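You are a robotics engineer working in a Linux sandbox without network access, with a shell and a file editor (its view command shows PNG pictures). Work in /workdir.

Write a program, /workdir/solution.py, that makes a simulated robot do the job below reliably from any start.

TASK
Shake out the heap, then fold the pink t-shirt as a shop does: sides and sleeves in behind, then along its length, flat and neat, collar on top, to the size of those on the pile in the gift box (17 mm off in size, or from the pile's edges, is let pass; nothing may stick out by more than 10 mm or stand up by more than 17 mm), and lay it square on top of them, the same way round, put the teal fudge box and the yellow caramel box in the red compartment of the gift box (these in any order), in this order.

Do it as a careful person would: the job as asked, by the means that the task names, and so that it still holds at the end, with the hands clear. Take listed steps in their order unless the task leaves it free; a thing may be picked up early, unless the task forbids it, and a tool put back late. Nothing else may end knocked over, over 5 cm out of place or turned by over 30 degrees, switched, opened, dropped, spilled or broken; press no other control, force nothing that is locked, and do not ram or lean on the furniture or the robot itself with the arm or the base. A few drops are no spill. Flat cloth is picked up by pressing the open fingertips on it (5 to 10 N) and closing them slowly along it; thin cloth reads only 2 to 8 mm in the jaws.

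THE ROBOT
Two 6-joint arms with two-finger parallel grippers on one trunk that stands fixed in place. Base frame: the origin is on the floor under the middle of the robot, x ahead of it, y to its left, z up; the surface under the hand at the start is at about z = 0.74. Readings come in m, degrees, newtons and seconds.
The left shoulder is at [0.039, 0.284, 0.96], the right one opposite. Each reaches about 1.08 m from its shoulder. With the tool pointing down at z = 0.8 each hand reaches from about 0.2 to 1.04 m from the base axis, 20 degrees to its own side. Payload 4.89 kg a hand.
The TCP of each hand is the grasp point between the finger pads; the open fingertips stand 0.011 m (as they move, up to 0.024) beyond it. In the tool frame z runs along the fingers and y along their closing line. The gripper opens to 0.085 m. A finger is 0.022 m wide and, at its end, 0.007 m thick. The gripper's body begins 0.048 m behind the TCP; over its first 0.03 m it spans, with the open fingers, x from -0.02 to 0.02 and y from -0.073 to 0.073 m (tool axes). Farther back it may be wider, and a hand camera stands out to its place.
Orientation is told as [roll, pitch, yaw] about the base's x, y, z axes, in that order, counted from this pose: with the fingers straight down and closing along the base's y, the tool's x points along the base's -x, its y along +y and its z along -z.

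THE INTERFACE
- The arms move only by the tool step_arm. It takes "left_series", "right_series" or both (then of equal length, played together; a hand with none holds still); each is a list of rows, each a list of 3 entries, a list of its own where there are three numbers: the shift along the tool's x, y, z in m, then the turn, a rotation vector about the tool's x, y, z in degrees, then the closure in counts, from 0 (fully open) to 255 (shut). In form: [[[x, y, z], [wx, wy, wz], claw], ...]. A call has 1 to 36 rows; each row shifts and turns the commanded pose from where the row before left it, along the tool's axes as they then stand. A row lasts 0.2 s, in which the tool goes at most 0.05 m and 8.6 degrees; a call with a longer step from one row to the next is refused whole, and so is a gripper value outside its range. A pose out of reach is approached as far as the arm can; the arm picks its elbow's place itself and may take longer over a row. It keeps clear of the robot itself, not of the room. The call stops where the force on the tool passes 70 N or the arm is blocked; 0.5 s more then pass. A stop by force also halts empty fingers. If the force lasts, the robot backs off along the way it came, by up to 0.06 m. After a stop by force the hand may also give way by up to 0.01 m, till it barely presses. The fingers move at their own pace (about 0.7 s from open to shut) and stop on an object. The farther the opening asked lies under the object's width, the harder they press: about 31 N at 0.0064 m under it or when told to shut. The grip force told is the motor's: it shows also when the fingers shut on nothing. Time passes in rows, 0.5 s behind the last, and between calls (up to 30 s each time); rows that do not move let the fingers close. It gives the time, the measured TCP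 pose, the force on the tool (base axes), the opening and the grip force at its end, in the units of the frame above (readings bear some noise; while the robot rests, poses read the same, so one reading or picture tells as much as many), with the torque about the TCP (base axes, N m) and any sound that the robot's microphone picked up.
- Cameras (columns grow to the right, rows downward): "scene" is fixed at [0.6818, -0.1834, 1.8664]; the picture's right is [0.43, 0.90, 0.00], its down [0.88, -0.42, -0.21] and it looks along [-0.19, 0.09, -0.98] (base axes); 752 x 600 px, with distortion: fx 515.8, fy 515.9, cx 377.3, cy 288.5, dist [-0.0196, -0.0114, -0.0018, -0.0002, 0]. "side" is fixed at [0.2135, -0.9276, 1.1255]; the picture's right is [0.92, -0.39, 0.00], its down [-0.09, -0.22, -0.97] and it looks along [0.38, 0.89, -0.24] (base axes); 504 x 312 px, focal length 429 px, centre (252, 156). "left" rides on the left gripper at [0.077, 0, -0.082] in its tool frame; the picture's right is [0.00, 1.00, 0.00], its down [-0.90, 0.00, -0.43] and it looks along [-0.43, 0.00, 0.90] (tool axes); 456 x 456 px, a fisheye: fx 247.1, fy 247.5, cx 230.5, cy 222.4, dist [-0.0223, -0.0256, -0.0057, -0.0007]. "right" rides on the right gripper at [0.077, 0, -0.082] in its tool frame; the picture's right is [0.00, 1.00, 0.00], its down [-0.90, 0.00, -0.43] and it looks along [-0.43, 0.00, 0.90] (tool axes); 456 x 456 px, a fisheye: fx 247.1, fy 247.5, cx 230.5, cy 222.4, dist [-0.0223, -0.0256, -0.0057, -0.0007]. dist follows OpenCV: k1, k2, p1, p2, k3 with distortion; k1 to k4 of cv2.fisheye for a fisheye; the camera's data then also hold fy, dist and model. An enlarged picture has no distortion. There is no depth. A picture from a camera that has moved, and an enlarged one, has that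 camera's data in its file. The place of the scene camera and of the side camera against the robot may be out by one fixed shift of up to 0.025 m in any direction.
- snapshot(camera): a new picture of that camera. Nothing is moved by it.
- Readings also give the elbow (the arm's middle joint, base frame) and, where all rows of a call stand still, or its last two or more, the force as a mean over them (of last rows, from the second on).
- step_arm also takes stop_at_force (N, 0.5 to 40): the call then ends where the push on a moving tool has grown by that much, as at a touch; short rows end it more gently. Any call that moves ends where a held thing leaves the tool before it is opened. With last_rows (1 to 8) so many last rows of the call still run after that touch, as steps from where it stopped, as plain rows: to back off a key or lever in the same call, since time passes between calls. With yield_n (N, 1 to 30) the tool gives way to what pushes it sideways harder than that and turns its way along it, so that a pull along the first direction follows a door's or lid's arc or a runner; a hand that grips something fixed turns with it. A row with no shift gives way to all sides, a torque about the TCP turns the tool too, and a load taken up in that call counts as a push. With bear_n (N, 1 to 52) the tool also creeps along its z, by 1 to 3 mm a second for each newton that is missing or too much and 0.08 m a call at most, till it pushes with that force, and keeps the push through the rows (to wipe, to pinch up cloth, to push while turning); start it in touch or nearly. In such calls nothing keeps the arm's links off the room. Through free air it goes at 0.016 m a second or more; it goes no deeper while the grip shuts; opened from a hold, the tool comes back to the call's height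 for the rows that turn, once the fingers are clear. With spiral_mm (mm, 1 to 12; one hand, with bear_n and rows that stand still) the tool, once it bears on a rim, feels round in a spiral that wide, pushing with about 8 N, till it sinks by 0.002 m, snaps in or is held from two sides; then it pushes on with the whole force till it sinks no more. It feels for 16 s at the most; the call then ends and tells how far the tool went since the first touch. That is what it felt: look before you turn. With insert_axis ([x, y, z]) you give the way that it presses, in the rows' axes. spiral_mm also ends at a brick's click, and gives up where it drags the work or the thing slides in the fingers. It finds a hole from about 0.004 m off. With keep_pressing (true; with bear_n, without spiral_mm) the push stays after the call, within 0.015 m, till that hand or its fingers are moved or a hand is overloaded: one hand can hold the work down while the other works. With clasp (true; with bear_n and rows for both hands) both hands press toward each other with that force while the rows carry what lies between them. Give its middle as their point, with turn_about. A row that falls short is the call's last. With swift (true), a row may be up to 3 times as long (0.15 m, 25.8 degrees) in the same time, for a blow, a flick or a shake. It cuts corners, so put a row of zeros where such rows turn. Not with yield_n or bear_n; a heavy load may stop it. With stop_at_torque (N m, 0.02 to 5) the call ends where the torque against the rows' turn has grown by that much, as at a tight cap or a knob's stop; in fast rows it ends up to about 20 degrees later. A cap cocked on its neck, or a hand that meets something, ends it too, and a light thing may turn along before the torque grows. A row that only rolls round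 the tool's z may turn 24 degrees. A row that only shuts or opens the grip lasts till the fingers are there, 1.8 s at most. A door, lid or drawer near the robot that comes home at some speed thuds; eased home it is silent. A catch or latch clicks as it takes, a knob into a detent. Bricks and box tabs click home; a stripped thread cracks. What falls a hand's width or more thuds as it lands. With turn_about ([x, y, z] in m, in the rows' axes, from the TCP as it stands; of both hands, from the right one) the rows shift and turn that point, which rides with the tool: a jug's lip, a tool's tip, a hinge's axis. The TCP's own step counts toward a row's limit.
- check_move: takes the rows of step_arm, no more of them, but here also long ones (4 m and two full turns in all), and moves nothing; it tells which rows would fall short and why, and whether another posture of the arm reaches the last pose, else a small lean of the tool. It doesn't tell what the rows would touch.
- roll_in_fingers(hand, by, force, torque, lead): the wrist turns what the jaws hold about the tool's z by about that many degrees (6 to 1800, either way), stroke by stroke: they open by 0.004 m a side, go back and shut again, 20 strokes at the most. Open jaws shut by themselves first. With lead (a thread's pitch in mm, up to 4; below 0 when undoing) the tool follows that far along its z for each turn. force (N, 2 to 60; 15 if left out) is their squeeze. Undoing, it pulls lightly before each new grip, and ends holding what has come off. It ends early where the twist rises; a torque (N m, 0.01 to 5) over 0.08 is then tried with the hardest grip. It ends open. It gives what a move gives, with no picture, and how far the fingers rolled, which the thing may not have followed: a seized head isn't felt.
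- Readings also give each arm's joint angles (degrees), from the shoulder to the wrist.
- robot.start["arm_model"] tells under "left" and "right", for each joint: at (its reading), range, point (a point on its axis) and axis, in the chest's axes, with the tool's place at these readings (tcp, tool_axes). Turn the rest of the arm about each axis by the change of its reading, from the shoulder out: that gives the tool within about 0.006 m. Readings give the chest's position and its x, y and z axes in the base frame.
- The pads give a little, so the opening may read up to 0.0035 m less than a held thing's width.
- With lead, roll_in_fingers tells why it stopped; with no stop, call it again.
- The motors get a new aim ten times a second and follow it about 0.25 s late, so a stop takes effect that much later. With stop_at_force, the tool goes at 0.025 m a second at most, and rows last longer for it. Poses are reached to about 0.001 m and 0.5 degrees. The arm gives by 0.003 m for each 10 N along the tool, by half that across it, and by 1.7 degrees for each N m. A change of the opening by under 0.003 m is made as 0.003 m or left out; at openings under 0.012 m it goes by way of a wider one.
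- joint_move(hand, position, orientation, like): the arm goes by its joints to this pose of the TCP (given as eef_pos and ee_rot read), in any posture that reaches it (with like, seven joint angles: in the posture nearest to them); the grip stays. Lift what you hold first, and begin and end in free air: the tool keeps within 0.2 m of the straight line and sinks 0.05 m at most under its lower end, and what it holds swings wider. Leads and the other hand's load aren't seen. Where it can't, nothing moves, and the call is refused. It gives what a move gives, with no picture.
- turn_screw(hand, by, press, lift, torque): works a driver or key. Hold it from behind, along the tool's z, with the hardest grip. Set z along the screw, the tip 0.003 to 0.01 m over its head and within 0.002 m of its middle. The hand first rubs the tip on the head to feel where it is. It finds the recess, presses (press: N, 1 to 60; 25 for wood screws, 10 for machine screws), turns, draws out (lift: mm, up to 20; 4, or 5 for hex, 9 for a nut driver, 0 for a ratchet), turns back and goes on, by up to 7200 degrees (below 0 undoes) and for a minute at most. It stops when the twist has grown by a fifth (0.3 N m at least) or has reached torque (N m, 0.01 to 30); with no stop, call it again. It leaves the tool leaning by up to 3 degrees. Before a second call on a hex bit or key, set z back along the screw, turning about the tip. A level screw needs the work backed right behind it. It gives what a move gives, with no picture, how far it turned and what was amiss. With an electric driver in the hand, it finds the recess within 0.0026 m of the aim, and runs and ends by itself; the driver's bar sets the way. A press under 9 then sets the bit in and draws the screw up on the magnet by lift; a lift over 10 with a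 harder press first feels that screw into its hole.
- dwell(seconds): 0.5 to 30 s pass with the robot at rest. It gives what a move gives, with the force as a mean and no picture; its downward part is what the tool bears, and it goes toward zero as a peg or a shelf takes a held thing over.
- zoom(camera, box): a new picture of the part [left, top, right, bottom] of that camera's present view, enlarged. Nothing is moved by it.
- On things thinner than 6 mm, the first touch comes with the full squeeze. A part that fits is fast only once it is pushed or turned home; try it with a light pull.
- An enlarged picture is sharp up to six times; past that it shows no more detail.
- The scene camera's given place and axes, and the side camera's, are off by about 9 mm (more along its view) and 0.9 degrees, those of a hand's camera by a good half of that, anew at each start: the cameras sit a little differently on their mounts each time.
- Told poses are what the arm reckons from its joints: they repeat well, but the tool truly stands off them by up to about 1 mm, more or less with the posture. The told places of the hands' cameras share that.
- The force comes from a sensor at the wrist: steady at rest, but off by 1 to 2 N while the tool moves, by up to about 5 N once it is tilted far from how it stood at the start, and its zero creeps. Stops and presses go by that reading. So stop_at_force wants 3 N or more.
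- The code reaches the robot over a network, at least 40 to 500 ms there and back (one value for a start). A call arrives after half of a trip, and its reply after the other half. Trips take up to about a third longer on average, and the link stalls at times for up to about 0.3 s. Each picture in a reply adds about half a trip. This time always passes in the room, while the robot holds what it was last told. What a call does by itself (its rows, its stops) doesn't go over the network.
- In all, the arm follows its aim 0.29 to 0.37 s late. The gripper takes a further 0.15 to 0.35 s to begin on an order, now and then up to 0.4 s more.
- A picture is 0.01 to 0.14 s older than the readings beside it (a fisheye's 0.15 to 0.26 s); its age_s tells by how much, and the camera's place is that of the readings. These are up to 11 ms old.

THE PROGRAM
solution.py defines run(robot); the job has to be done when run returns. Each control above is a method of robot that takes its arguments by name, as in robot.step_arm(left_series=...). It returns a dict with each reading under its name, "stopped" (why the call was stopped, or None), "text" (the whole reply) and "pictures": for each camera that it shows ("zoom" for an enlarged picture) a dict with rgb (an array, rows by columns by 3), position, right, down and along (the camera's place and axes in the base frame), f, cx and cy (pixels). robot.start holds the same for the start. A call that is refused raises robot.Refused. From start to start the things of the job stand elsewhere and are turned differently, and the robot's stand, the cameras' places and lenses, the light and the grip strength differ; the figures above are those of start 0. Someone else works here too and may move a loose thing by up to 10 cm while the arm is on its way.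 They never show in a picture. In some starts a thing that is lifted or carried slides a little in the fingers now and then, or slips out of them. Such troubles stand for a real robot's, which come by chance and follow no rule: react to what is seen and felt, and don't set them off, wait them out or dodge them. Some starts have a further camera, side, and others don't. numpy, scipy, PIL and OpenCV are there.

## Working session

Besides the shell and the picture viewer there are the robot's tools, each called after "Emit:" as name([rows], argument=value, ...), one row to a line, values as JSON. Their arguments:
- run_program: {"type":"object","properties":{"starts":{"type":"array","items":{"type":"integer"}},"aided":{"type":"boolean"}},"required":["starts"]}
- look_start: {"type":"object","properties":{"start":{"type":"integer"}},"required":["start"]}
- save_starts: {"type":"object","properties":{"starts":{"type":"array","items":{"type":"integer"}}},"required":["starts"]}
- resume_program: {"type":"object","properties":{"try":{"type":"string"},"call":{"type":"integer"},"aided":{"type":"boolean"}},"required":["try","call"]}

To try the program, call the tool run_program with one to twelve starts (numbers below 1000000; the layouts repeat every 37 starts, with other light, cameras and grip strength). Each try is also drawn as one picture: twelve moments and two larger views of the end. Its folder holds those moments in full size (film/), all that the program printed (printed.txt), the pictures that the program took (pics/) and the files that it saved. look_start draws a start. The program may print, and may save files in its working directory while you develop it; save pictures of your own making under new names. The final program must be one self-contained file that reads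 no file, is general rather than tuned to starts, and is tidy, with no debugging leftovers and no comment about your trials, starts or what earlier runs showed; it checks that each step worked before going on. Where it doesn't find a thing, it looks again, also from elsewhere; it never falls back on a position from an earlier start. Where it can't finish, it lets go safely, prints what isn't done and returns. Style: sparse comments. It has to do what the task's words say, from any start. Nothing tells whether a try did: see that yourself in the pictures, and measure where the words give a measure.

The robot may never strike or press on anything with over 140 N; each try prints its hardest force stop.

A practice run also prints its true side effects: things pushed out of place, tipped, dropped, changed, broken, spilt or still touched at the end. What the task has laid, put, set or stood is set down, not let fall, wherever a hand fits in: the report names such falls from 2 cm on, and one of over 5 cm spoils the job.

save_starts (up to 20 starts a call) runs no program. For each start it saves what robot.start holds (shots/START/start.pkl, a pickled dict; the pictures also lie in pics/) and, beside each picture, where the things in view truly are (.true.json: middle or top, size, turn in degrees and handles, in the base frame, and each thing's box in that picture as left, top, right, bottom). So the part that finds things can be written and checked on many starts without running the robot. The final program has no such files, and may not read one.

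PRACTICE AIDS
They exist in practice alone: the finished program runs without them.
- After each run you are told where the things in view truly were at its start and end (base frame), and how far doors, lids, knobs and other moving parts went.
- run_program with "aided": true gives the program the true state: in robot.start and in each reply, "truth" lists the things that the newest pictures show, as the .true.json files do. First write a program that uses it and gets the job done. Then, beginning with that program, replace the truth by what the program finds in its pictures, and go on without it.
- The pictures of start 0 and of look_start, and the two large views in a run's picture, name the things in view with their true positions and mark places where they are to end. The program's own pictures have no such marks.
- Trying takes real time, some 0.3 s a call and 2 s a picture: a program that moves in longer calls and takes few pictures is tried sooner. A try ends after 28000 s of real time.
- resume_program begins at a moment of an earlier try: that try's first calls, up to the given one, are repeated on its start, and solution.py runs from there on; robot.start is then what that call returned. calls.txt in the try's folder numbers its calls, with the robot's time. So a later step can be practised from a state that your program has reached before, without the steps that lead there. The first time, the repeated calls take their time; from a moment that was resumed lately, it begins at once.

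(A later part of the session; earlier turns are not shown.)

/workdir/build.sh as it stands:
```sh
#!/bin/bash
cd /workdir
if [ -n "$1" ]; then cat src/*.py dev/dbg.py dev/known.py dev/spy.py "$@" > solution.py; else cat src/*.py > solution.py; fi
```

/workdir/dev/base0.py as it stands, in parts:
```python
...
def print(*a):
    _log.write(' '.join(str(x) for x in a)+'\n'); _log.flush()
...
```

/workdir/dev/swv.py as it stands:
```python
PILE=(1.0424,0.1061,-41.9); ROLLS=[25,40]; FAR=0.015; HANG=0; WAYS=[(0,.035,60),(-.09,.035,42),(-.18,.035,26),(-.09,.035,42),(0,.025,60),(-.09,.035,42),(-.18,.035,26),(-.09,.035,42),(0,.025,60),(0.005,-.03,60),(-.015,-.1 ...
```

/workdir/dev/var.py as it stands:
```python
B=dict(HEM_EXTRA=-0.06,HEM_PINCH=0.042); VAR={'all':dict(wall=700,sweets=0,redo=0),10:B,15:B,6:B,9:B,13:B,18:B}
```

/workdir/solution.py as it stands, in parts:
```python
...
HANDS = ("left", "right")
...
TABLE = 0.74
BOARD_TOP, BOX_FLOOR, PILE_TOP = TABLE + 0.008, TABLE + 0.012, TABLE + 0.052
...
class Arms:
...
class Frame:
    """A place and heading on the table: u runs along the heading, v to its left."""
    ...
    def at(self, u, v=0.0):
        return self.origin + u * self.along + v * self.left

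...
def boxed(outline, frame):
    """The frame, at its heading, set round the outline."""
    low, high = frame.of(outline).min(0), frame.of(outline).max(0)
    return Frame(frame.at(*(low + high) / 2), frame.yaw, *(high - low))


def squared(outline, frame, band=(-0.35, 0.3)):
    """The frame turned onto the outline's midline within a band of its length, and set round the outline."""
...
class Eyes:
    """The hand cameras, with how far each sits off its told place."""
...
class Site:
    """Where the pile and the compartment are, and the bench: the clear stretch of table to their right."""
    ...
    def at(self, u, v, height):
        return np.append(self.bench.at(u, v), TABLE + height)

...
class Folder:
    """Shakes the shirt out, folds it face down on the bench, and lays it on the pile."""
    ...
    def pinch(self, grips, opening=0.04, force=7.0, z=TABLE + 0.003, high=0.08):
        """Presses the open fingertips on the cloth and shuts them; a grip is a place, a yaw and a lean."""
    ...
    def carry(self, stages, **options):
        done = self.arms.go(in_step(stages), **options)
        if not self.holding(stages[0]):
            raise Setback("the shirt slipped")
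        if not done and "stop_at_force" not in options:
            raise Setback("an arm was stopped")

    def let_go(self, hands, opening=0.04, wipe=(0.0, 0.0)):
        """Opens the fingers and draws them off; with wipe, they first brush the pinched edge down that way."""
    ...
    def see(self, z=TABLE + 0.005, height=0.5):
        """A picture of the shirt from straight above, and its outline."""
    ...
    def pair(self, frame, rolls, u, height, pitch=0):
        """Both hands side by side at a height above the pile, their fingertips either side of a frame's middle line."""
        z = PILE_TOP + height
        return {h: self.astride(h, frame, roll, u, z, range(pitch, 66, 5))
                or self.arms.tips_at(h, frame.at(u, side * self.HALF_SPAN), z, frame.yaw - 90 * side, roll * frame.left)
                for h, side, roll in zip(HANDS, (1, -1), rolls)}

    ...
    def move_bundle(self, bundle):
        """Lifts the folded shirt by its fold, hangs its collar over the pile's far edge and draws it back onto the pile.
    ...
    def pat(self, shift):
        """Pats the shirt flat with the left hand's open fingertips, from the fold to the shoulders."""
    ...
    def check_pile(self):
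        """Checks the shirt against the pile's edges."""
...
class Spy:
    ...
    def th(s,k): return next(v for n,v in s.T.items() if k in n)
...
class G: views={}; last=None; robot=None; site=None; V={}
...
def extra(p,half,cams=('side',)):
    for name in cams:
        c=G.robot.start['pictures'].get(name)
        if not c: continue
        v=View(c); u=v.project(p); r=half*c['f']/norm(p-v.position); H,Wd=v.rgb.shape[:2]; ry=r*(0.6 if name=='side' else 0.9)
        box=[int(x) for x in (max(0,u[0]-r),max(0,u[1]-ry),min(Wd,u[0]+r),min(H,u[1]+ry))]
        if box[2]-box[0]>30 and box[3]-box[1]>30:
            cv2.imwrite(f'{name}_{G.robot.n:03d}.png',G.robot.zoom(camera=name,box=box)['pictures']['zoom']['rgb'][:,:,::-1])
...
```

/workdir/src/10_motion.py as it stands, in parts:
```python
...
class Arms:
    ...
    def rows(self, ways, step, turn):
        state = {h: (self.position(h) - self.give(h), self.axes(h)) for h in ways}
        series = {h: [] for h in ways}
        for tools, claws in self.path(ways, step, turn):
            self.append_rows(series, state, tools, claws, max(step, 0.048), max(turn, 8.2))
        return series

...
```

View /workdir/dev/v.jpg

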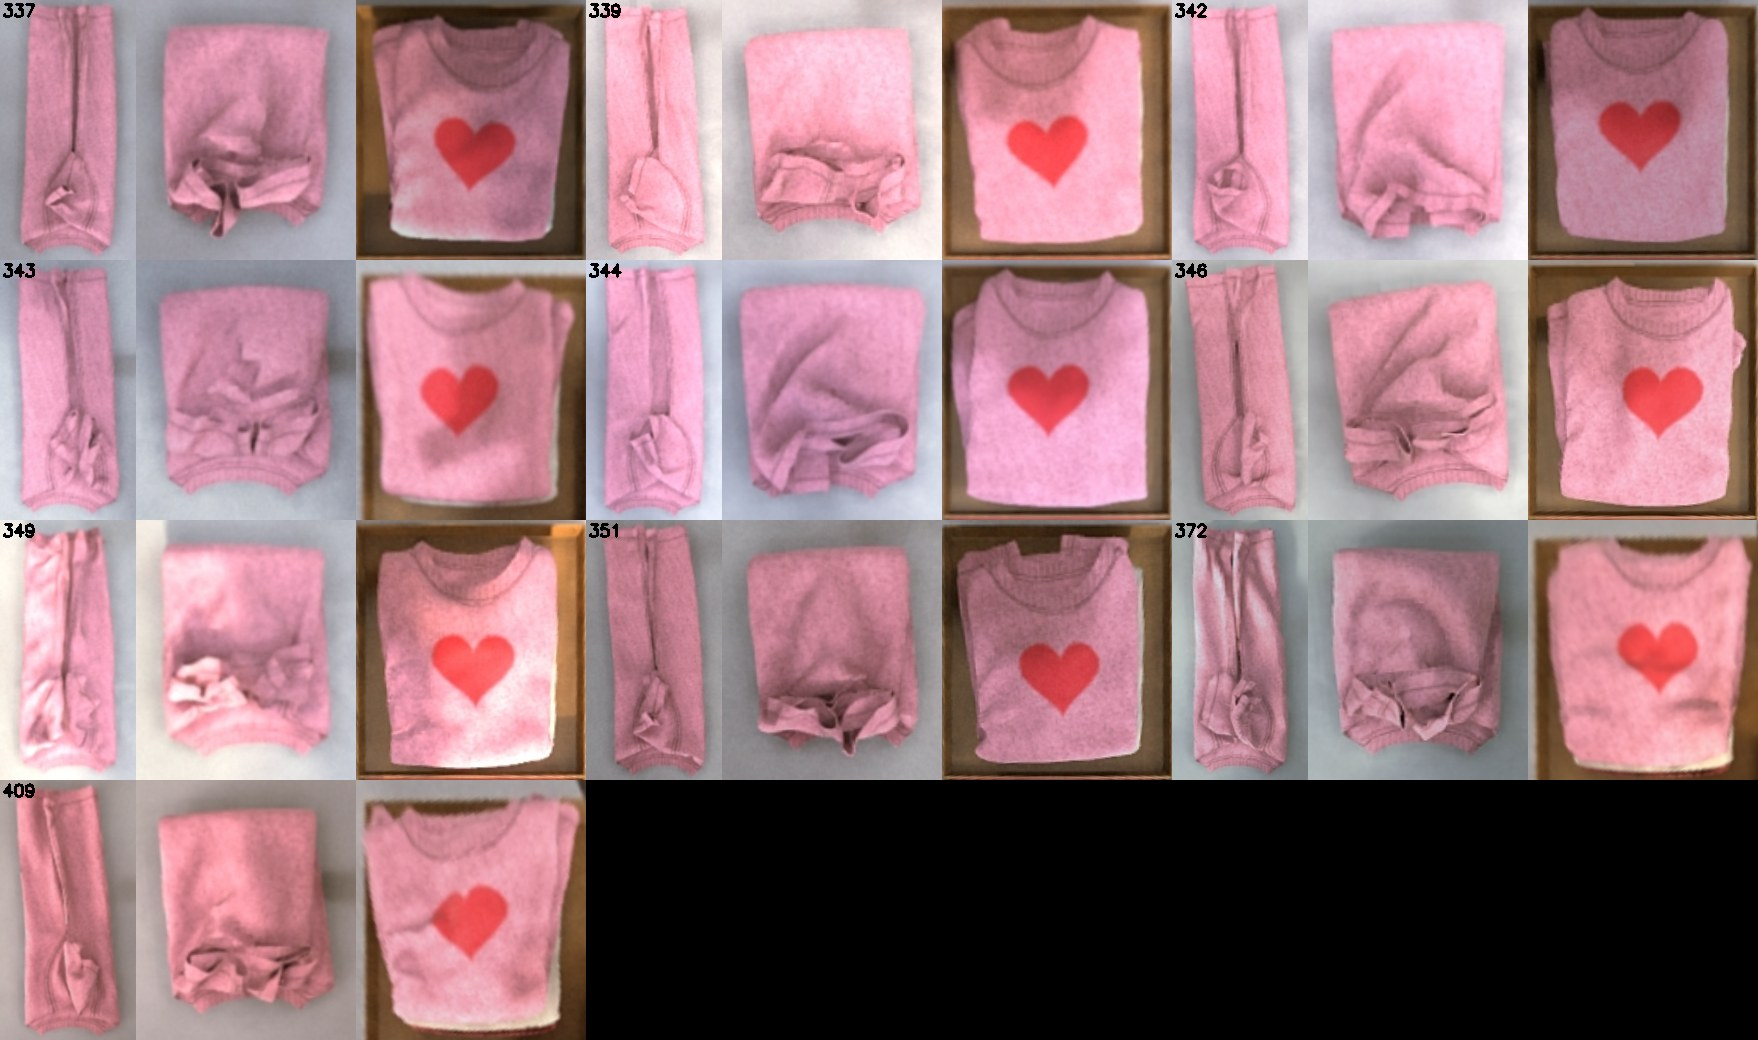

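```bash
cd /workdir && cat dev/sw.sh dev/sw1.py; cat dev/dbg.py | head -60; nproc; grep -E "^(STEP|SITE|PILE|HEIGHT|STYLE)" runs/051_start270/log.txt | cut -c1-250; grep -E "^(STEP fold_length|STYLE)" runs/051_start*/log.txt
```

```text
#!/bin/bash
# sw.sh "WAYS"
echo "PILE=(1.0424,0.1061,-41.9); ROLLS=[25,40]; FAR=0.015; HANG=0; WAYS=$1" > /workdir/dev/swv.py; /workdir/build.sh dev/sw1.py dev/swv.py
import types
def main(robot):
    A=Arms(robot); F=Folder.__new__(Folder); F.arms=A
    pile=Frame(PILE[:2],PILE[2],.229,.189); F.site=types.SimpleNamespace(pile=pile); half=.064; hanging=.199; end=0.046-.1145
    def note(tag):
        T=G.robot.th('pink'); c=np.array(T['own_corners']); Q=pile
        print(tag,'|hem',(1000*Q.of(c[:2,:2])).round().astype(int).tolist(),(1000*c[:2,2]-794).round().astype(int).tolist(),'neck',(1000*Q.of(T['neck'][:2])).round().astype(int).tolist(),round(1000*T['neck'][2]-794),'top',T['top_z'])
    def at(du,dz,pitch):
        out={}
        for h,side,roll in zip(HANDS,(1,-1),ROLLS):
            level=pile.yaw-90*side
            axes=Rotation.from_rotvec(np.append(-pitch*pile.left,0),degrees=True).apply(orientation(level,roll*pile.left).T).T
            yaw,lean=yaw_and_lean(axes)
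            out[h]=Pose(fingertips_at(pile.at(FAR+du,side*half),PILE_TOP+hanging+dz,yaw,lean),level+wrap(yaw-level),lean)
        return out
    w=WAYS
    F.carry([at(*w[0])]*3,step=0.035); note('hang')
    P=[at(*p) for p in w]
    print([[int(np.degrees(np.arccos(min(1,(A.span(h,p[h].p,p[h].lean)**2-.425**2-.392**2)/(2*.425*.392))))) for p in P] for h in HANDS])
    rows=A.rows(in_step(P[1:]),0.145,25.0); t=A.now['time']; A.play(rows,swift=True); note(f"{w} n={len(rows['left'])} {A.now['time']-t:.1f}")

import time


_log=open('log.txt','w')
def LOG(*a):
    _log.write(' '.join(str(x) for x in a)+'\n'); _log.flush()
class Spy:
    def __init__(s,r):
        s.r=r; s.start=r.start; s.Refused=r.Refused; s.n=0; s.t0=time.time(); s.T={}; s.keep(r.start)
    def keep(s,o):
        for t in o.get('truth') or []: s.T[t['name']]=t
    def __getattr__(s,name):
        f=getattr(s.r,name)
        def call(**kw):
            o=f(**kw); s.n+=1; s.keep(o)
            n=max([len(v) for k,v in kw.items() if k.endswith('series')]+[0])
            opt={k:v for k,v in kw.items() if not k.endswith('series')}
            LOG(f"[{s.n}] {name} n={n} {opt} wall {time.time()-s.t0:.0f} t={o.get('time')}")
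            for h in HANDS:
                if h+'_series' in kw: LOG('    ',h,o[h+'_eef_pos'],o[h+'_ee_rot'],o[h+'_ft_force'],o[h+'_opening'],o[h+'_grasp_force'])
            for ln in o['text'].split('\n'):
                if ln and not ln.startswith(('left_','right_','time','chest','pictures','left joints allow','right joints allow','truth','taken','stops so far')) and 'f, cx and cy' not in ln: LOG('     >',ln[:200])
            if name=='step_arm' or name=='zoom':
                for t in o.get('truth') or []:
                    if 'pink' in t['name'] and t!=getattr(s,'_l',None): LOG('    T',t['own_corners'],t['neck'],t['lies_open'],t['top_z']); s._l=t
            return o
        return call
    def th(s,k): return next(v for n,v in s.T.items() if k in n)
def zoom_at(robot,c,p,half):
    d=np.asarray(p)-c['position']; z=d@c['along']; u=np.array([c['cx']+c['f']*(d@c['right'])/z,c['cy']+c['f']*(d@c['down'])/z]); r=half*c['f']/z
    return robot.zoom(camera='scene',box=[int(x) for x in (max(0,u[0]-r),max(0,u[1]-r),min(752,u[0]+r),min(600,u[1]+r))])['pictures']['zoom']
2
HEIGHT left [-0.0094  0.0025 -0.008 ]
SITE {'left': array([-0.0094,  0.0025, -0.008 ]), 'right': array([-0.0041, -0.0029,  0.    ])} bench (0.3542,-0.1486) yaw 0.3 size 0.0000 x 0.0000 edge (0.2623,-0.1759) yaw 0.3 size 0.0000 x 0.0000
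STYLE 0.43 bench [ 0.354 -0.149] 0
PILE (0.5609,0.2641) yaw 3.3 size 0.2298 x 0.1882 | COMP (0.3970,0.2551) yaw 93.3 size 0.2388 x 0.0501
STEP take_up call 15
STEP shake_by_one_hand call 20
STEP take_second_cuff call 24
STEP shake_by_both_hands call 27
STEP smooth call 37
STEP fold_left call 45
HEIGHT right [-0.0041 -0.0029 -0.0053]
STEP fold_right call 57
STEP fold_length call 65
STEP lay_on_pile call 73
PILE (0.5606,0.2640) yaw 3.2 size 0.2290 x 0.1888 | COMP (0.3969,0.2553) yaw 93.2 size 0.2385 x 0.0498
STEP pat call 85
STEP check_pile call 90
runs/051_start263/log.txt:STYLE 0.43 bench [ 0.347 -0.282] 0
runs/051_start263/log.txt:STEP fold_length call 65
runs/051_start265/log.txt:STYLE 0.43 bench [ 0.379 -0.209] 0
runs/051_start265/log.txt:STEP fold_length call 65
runs/051_start266/log.txt:STYLE 0.43 bench [ 0.354 -0.085] -1
runs/051_start266/log.txt:STEP fold_length call 65
runs/051_start268/log.txt:STYLE 0.43 bench [ 0.351 -0.153] 1
runs/051_start268/log.txt:STEP fold_length call 65
runs/051_start270/log.txt:STYLE 0.43 bench [ 0.354 -0.149] 0
runs/051_start270/log.txt:STEP fold_length call 65
runs/051_start272/log.txt:STYLE 0.43 bench [ 0.348 -0.217] 0
runs/051_start272/log.txt:STEP fold_length call 78
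runs/051_start275/log.txt:STYLE 0.43 bench [ 0.352 -0.218] 0
runs/051_start275/log.txt:STEP fold_length call 65
runs/051_start277/log.txt:STYLE 0.43 bench [ 0.345 -0.116] 0
runs/051_start277/log.txt:STEP fold_length call 65
runs/051_start298/log.txt:STYLE 0.425 bench [ 0.5   -0.185] 0
runs/051_start298/log.txt:STEP fold_length call 65
runs/051_start306/log.txt:STYLE 0.43 bench [ 0.431 -0.118] -1
runs/051_start306/log.txt:STEP fold_length call 65
runs/051_start311/log.txt:STYLE 0.405 bench [ 0.571 -0.151] 0
runs/051_start311/log.txt:STEP fold_length call 74
runs/051_start335/log.txt:STYLE 0.425 bench [ 0.488 -0.189] -1
runs/051_start335/log.txt:STEP fold_length call 65
```

```bash
cd /workdir && cp -r src old/src_052 && cat > dev/th.py <<'EOF'
def restore(robot):
    A=Arms(robot); S=Site.__new__(Site); S.arms=A; S.eyes=Eyes(A); G.site=S
    S.eyes.offset={h:np.array(o) for h,o in zip(HANDS,ST['off'])}
    S.bench=Frame(*ST['bench']); S.edge=Frame(*ST['edge']); S.pile=Frame(*ST['pile']); S.compartment=Frame(*ST['comp']); S.hem_line=.43
    S.heap=S.bench.at(.215); S.heap_views=[]
    return Folder(S)
def shot(tag,p,half=.2):
    extra(np.append(p[:2],p[2] if len(p)>2 else TABLE),half,('side',))
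def roll_up(self,strip,crease,land,opening,force,inset,pitch):
    rolls=(-15,15); grip=strip.length/2-inset; low=TABLE-PILE_TOP
    self.pinch({h:(strip.at(grip,side*self.HALF_SPAN),strip.yaw-90*side,roll*strip.left) for h,side,roll in zip(HANDS,(1,-1),rolls)},opening,force)
    st=[]
    for t in np.linspace(0,1,9)[1:]:
        r=grip-crease-(opening/2-0.003)*min(1,3*t)
        st.append(self.pair(strip,rolls,crease+r*np.cos(np.pi*t),low+0.004+land*t+0.9*r*np.sin(np.pi*t),int(pitch*t)))
    self.carry(st,step=0.04)
    self.let_go(HANDS,0.04)
def tr(tag):
    T=G.robot.th('pink'); print(tag,'top',T['top_z'],'size',T.get('size'))
def main(robot):
    F=restore(robot); S=F.site
    o=F.see(TABLE+.008)[1]; strip=squared(o,F.bench); tr('strip')
    crease=S.pile.length+X['c2']-strip.length/2
    roll_up(F,strip,(crease+strip.length/2)/2+X['c1'],0.008,0.03,7.0,0.011,X['pitch'])
    o=F.see(TABLE+.012,.42)[1]; s2=boxed(o,strip); tr('tucked %.3f'%s2.length); shot('a',s2.origin)
    roll_up(F,s2,S.pile.length+X['c2']-s2.length/2,0.018,0.045,9.0,0.015,X['pitch'])
    F.middle=strip.at(crease-.11)
    b=squared(F.see(TABLE+.018,.42)[1],F.bench); tr('bundle %.3f %.3f'%(b.length,b.width)); shot('b',b.origin)
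    if X.get('lay'):
        F.move_bundle(b); F.pat(0)
        try: F.check_pile()
        except Setback as e: print(e)
        tr('laid')
EOF
cat > dev/thv.py <<'EOF'
ST=dict(off=[(-0.0094,0.0025,-0.008),(-0.0041,-0.0029,-0.0053)],bench=((0.3542,-0.1486),0.3),edge=((0.2623,-0.1759),0.3),pile=((0.5606,0.2640),3.2,0.229,0.1888),comp=((0.3969,0.2553),93.2,0.2385,0.0498))
X=dict(c1=0.0,c2=0.007,pitch=30,lay=1)
EOF
./build.sh dev/end.py dev/var.py dev/th.py dev/thv.py && python3 -c "import ast;ast.parse(open('solution.py').read())"; sed -n 63,68p runs/051_start270/calls.txt | cut -c1-150; ls runs/051_start270 | head -30
```

```text
63 135.7 s step_arm
64 138.1 s step_arm
65 139.6 s step_arm
66 141.8 s step_arm
67 141.9 s snapshot
68 145.3 s step_arm
calls.txt
film
film.png
log.txt
pics
plan_024.png
plan_035.png
plan_039.png
plan_051.png
plan_059.png
plan_067.png
plan_077.png
plan_092.png
plan_094.png
plan_106.png
plan_117.png
plan_129.png
printed.txt
solution.py
views.pkl
```

Emit:
resume_program(try="051_start270", call=65, aided=true)

```text
start 270: the program ran to its end; ended at 212 s after 31 calls; force stops 0; side effects: none; picture: runs/053_start270/film.png
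truly, at the start (base frame, m): pink t-shirt middle [0.659, -0.303, 0.772], its own corners (two of the hem, then the upper outer ends) [[0.642, -0.38, 0.741], [0.654, -0.308, 0.741], [0.767, -0.282, 0.741], [0.57, -0.334, 0.741]], the middle of its top edge [0.704, -0.228, 0.745], 21% lying open; teal fudge box middle [0.317, 0.307, 0.76], turned -86.0 degrees; red compartment of the gift box top [0.399, 0.253, 0.752], turned -86.0 degrees; yellow caramel box middle [0.325, 0.188, 0.76], turned -86.0 degrees; folded white t-shirt middle [0.562, 0.262, 0.783], turned -86.0 degrees; folded red t-shirt middle [0.57, 0.266, 0.762], turned -87.0 degrees; brown gift box middle [0.535, 0.262, 0.762], turned -86.0 degrees; present board middle [0.502, 0.26, 0.744], turned -86.0 degrees
truly, at the end (base frame, m): pink t-shirt middle [0.569, 0.259, 0.804], its own corners (two of the hem, then the upper outer ends) [[0.594, 0.313, 0.801], [0.583, 0.208, 0.808], [0.618, 0.256, 0.799], [0.633, 0.227, 0.8]], the middle of its top edge [0.693, 0.258, 0.772], 30% lying open; teal fudge box middle [0.317, 0.307, 0.76], turned -86.0 degrees; red compartment of the gift box top [0.399, 0.253, 0.752], turned -86.0 degrees; yellow caramel box middle [0.325, 0.188, 0.76], turned -86.0 degrees; folded white t-shirt middle [0.562, 0.262, 0.783], turned -86.0 degrees; folded red t-shirt middle [0.57, 0.266, 0.762], turned -87.0 degrees; brown gift box middle [0.535, 0.262, 0.762], turned -86.0 degrees; present board middle [0.502, 0.26, 0.744], turned -86.0 degrees
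strip top 0.786 size None
tucked 0.334 top 0.78 size None
bundle 0.250 0.178 top 0.792 size None
it isn't folded to size
laid top 0.823 size None
```

```bash
cd /workdir; cat > dev/sheet.py <<'EOF'
import sys,glob,cv2,numpy as np
d=sorted(glob.glob(f'/workdir/runs/{sys.argv[1]}_start*'))[0]
P=sorted(glob.glob(d+'/plan_*.png')); P=P[:3]+P[-1:] if len(P)>3 else P
ims=[]
for f in P:
    im=cv2.imread(f); h,w=im.shape[:2]; ims.append(im[h//2-230:h//2+230,w//2-140:w//2+140])
top=np.hstack(ims); rows=[top]
S=sorted(glob.glob(d+'/side_*.png'))
if S:
    r=np.hstack([cv2.resize(cv2.imread(f),(top.shape[1]//len(S),int(top.shape[1]//len(S)*.6))) for f in S]); rows.append(cv2.resize(r,(top.shape[1],r.shape[0])))
cv2.imwrite('/workdir/dev/v.jpg',np.vstack(rows),[1,88])
EOF
python3 dev/sheet.py 053; grep -E "^(RESULT|EDGES|BUNDLE)" runs/053*/log.txt
```

```text
EDGES [27.  0. -5.  3.]
RESULT  top 0.823 corners [[-104, 81], [-104, -81], [139, -85], [142, 74]] z [17, 7, -15, -14] hem [[35, 49], [17, -55]] neck [130. -13.]
BUNDLE (0.5748,0.2606) yaw 0.6 size 0.2567 x 0.1817 out 0.0022 vs pile [ 0.014  -0.0042] -2.6
```

View /workdir/dev/v.jpg

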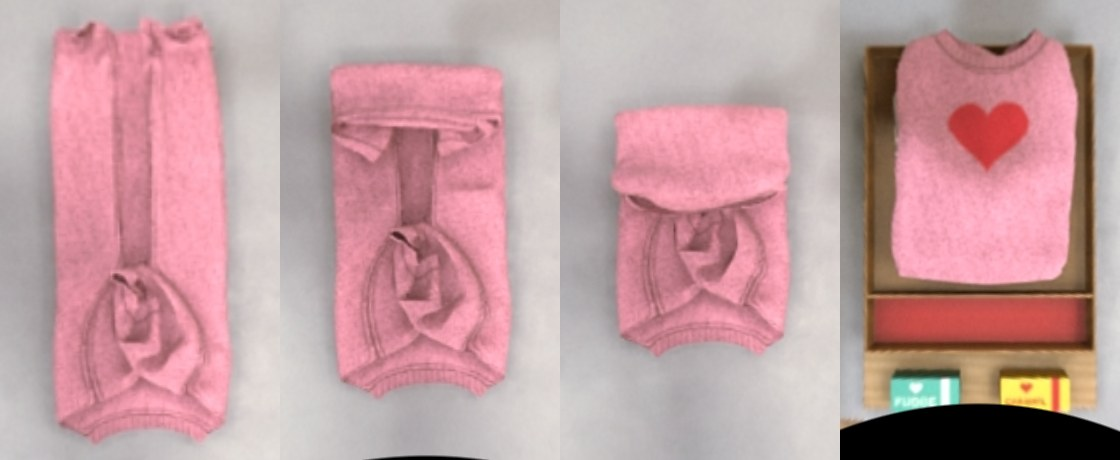

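```bash
cd /workdir && sed -i "s/roll_up(F,strip,(crease+strip.length\/2)\/2+X\['c1'\],/roll_up(F,strip,X['c1']-strip.length\/2,/; s/S.pile.length+X\['c2'\]-s2.length\/2/X['c2']-s2.length\/2/; s/crease=S.pile.length+X\['c2'\]/crease=X['c2']/" dev/th.py && sed -i "s/^X=.*/X=dict(c1=0.310,c2=0.213,pitch=30,lay=1)/" dev/thv.py && ./build.sh dev/end.py dev/var.py dev/th.py dev/thv.py; grep -n "X\[" dev/th.py
```

```text
23:    crease=X['c2']-strip.length/2
24:    roll_up(F,strip,X['c1']-strip.length/2,0.008,0.03,7.0,0.011,X['pitch'])
26:    roll_up(F,s2,X['c2']-s2.length/2,0.018,0.045,9.0,0.015,X['pitch'])
```

Emit:
resume_program(try="051_start270", call=65, aided=true)

```text
start 270: the program ran to its end; ended at 215 s after 31 calls; force stops 0; side effects: none; picture: runs/054_start270/film.png
truly, at the start (base frame, m): pink t-shirt middle [0.659, -0.303, 0.772], its own corners (two of the hem, then the upper outer ends) [[0.642, -0.38, 0.741], [0.654, -0.308, 0.741], [0.767, -0.282, 0.741], [0.57, -0.334, 0.741]], the middle of its top edge [0.704, -0.228, 0.745], 21% lying open; teal fudge box middle [0.317, 0.307, 0.76], turned -86.0 degrees; red compartment of the gift box top [0.399, 0.253, 0.752], turned -86.0 degrees; yellow caramel box middle [0.325, 0.188, 0.76], turned -86.0 degrees; folded white t-shirt middle [0.562, 0.262, 0.783], turned -86.0 degrees; folded red t-shirt middle [0.57, 0.266, 0.762], turned -87.0 degrees; brown gift box middle [0.535, 0.262, 0.762], turned -86.0 degrees; present board middle [0.502, 0.26, 0.744], turned -86.0 degrees
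truly, at the end (base frame, m): pink t-shirt middle [0.562, 0.261, 0.806], its own corners (two of the hem, then the upper outer ends) [[0.583, 0.318, 0.808], [0.584, 0.22, 0.811], [0.594, 0.258, 0.804], [0.616, 0.226, 0.803]], the middle of its top edge [0.686, 0.258, 0.774], 28% lying open; teal fudge box middle [0.317, 0.307, 0.76], turned -86.0 degrees; red compartment of the gift box top [0.399, 0.253, 0.752], turned -86.0 degrees; yellow caramel box middle [0.325, 0.188, 0.76], turned -86.0 degrees; folded white t-shirt middle [0.562, 0.262, 0.783], turned -86.0 degrees; folded red t-shirt middle [0.57, 0.266, 0.762], turned -87.0 degrees; brown gift box middle [0.535, 0.262, 0.762], turned -86.0 degrees; present board middle [0.502, 0.26, 0.744], turned -86.0 degrees
strip top 0.786 size None
tucked 0.313 top 0.781 size None
bundle 0.225 0.179 top 0.788 size None
it doesn't lie square on the pile
laid top 0.829 size None
```

```bash
cd /workdir; python3 dev/sheet.py 054; grep -E "^(RESULT|EDGES|BUNDLE)" runs/054*/log.txt
```

```text
EDGES [17. -5. -4.  2.]
RESULT  top 0.829 corners [[-91, 86], [-101, -79], [120, -92], [128, 77]] z [16, 18, -13, -8] hem [[25, 54], [19, -43]] neck [123. -13.]
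BUNDLE (0.5702,0.2625) yaw 0.2 size 0.2392 x 0.1851 out 0.0034 vs pile [ 0.0095 -0.0021] -3.0
```

View /workdir/dev/v.jpg

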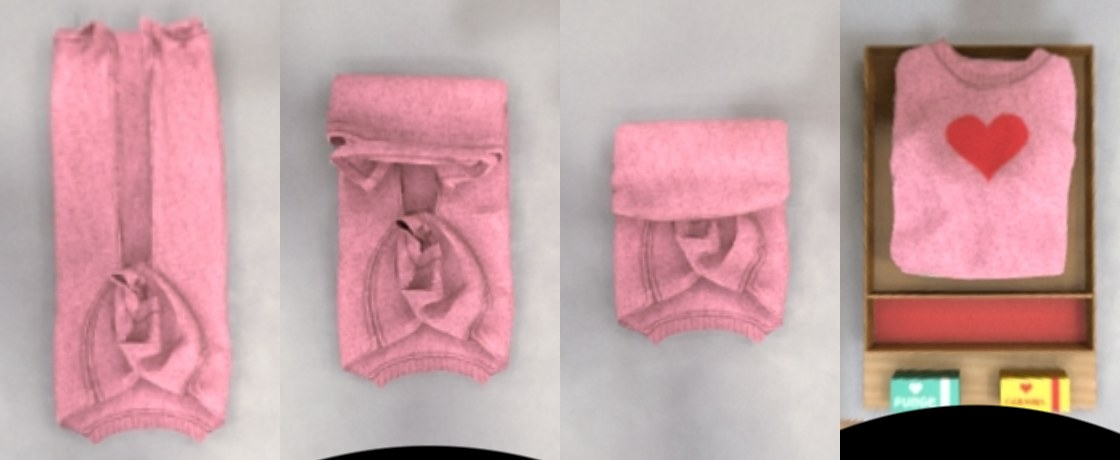

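```bash
cd /workdir && grep -E "^\[|^    T|^     (left|right)" runs/054*/log.txt | tr -d '[],' | awk '/^[0-9]/{printf "\n%s %s", $1,$3} /^    T/{printf " | hem %s %s %s ; %s %s %s cuffs %s %s %s; %s %s %s neck %s %s %s top %s",$2,$3,$4,$5,$6,$7,$8,$9,$10,$11,$12,$13,$14,$15,$16,$18} /^     left/{printf " L %s %s %s o%s",$2,$3,$4,$11}' | tail -20; ls runs/054*/film | head -20
```

```text
12 n=4 L 0.6973 -0.0769 0.7692 o0.0456 | hem 0.603 -0.091 0.752 ; 0.605 -0.186 0.752 cuffs 0.522 -0.152 0.757; 0.5 -0.189 0.755 neck 0.411 -0.162 0.742 top 0.779
13 n=1 L 0.6976 -0.0771 0.7705 o0.0079 | hem 0.614 -0.091 0.756 ; 0.616 -0.191 0.751 cuffs 0.529 -0.153 0.757; 0.506 -0.19 0.755 neck 0.416 -0.162 0.742 top 0.78
14 n=8 L 0.5346 -0.0807 0.7865 o0.0065 | hem 0.606 -0.092 0.754 ; 0.603 -0.193 0.753 cuffs 0.529 -0.152 0.757; 0.506 -0.19 0.755 neck 0.417 -0.161 0.742 top 0.786
15 n=1 L 0.5345 -0.0806 0.7864 o0.0403 | hem 0.608 -0.09 0.752 ; 0.606 -0.192 0.751 cuffs 0.529 -0.153 0.757; 0.506 -0.19 0.755 neck 0.417 -0.161 0.742 top 0.787
16 n=3 L 0.519 -0.0734 0.8558 o0.0403 | hem 0.608 -0.09 0.753 ; 0.606 -0.192 0.752 cuffs 0.529 -0.152 0.757; 0.506 -0.19 0.755 neck 0.417 -0.161 0.742 top 0.788
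17 n=9 L 0.5014 0.2714 1.0415 o0.0852
18 n=0
19 n=7 L 0.6145 -0.0849 0.8494 o0.0504
20 n=4 L 0.6144 -0.0839 0.7725 o0.0511 | hem 0.609 -0.091 0.747 ; 0.607 -0.194 0.748 cuffs 0.529 -0.153 0.758; 0.506 -0.19 0.755 neck 0.417 -0.161 0.742 top 0.785
21 n=1 L 0.6147 -0.0838 0.7742 o0.0079 | hem 0.615 -0.094 0.745 ; 0.613 -0.192 0.746 cuffs 0.537 -0.151 0.757; 0.513 -0.188 0.755 neck 0.426 -0.157 0.742 top 0.794
22 n=8 L 0.445 -0.0855 1.0557 o0.0077 | hem 0.436 -0.091 0.987 ; 0.443 -0.197 1.015 cuffs 0.441 -0.158 0.924; 0.447 -0.194 0.901 neck 0.454 -0.167 0.817 top 1.058
23 n=18 L 0.7412 0.3446 1.0385 o0.0077 | hem 0.745 0.327 0.94 ; 0.75 0.218 0.949 cuffs 0.747 0.27 0.904; 0.763 0.236 0.883 neck 0.786 0.265 0.802 top 1.039
24 n=15 L 0.4813 0.3285 0.8332 o0.0077 | hem 0.572 0.316 0.818 ; 0.578 0.22 0.816 cuffs 0.589 0.256 0.81; 0.611 0.226 0.809 neck 0.685 0.259 0.783 top 0.836
25 n=1 L 0.4813 0.3285 0.8332 o0.0456 | hem 0.577 0.315 0.815 ; 0.582 0.221 0.816 cuffs 0.592 0.256 0.81; 0.614 0.227 0.807 neck 0.684 0.259 0.778 top 0.835
26 n=3 L 0.4801 0.3359 0.9066 o0.0456 | hem 0.577 0.315 0.815 ; 0.582 0.221 0.816 cuffs 0.592 0.256 0.81; 0.614 0.227 0.808 neck 0.684 0.259 0.779 top 0.835
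27 n=9 L 0.4701 0.236 0.8534 o0.0852
28 n=36 L 0.5648 0.2409 0.8513 o0.0852 | hem 0.581 0.316 0.811 ; 0.583 0.22 0.811 cuffs 0.594 0.258 0.807; 0.615 0.226 0.806 neck 0.685 0.258 0.777 top 0.83
29 n=24 L 0.6294 0.2442 0.8516 o0.0852 | hem 0.583 0.318 0.808 ; 0.584 0.22 0.811 cuffs 0.594 0.258 0.804; 0.616 0.226 0.803 neck 0.686 0.258 0.774 top 0.829
30 n=6 L 0.5876 0.2656 1.0781 o0.0852
31 n=000_138s.png
01_146s.png
02_146s.png
03_156s.png
04_166s.png
05_166s.png
06_176s.png
07_176s.png
08_189s.png
09_207s.png
10_207s.png
11_215s.png
```

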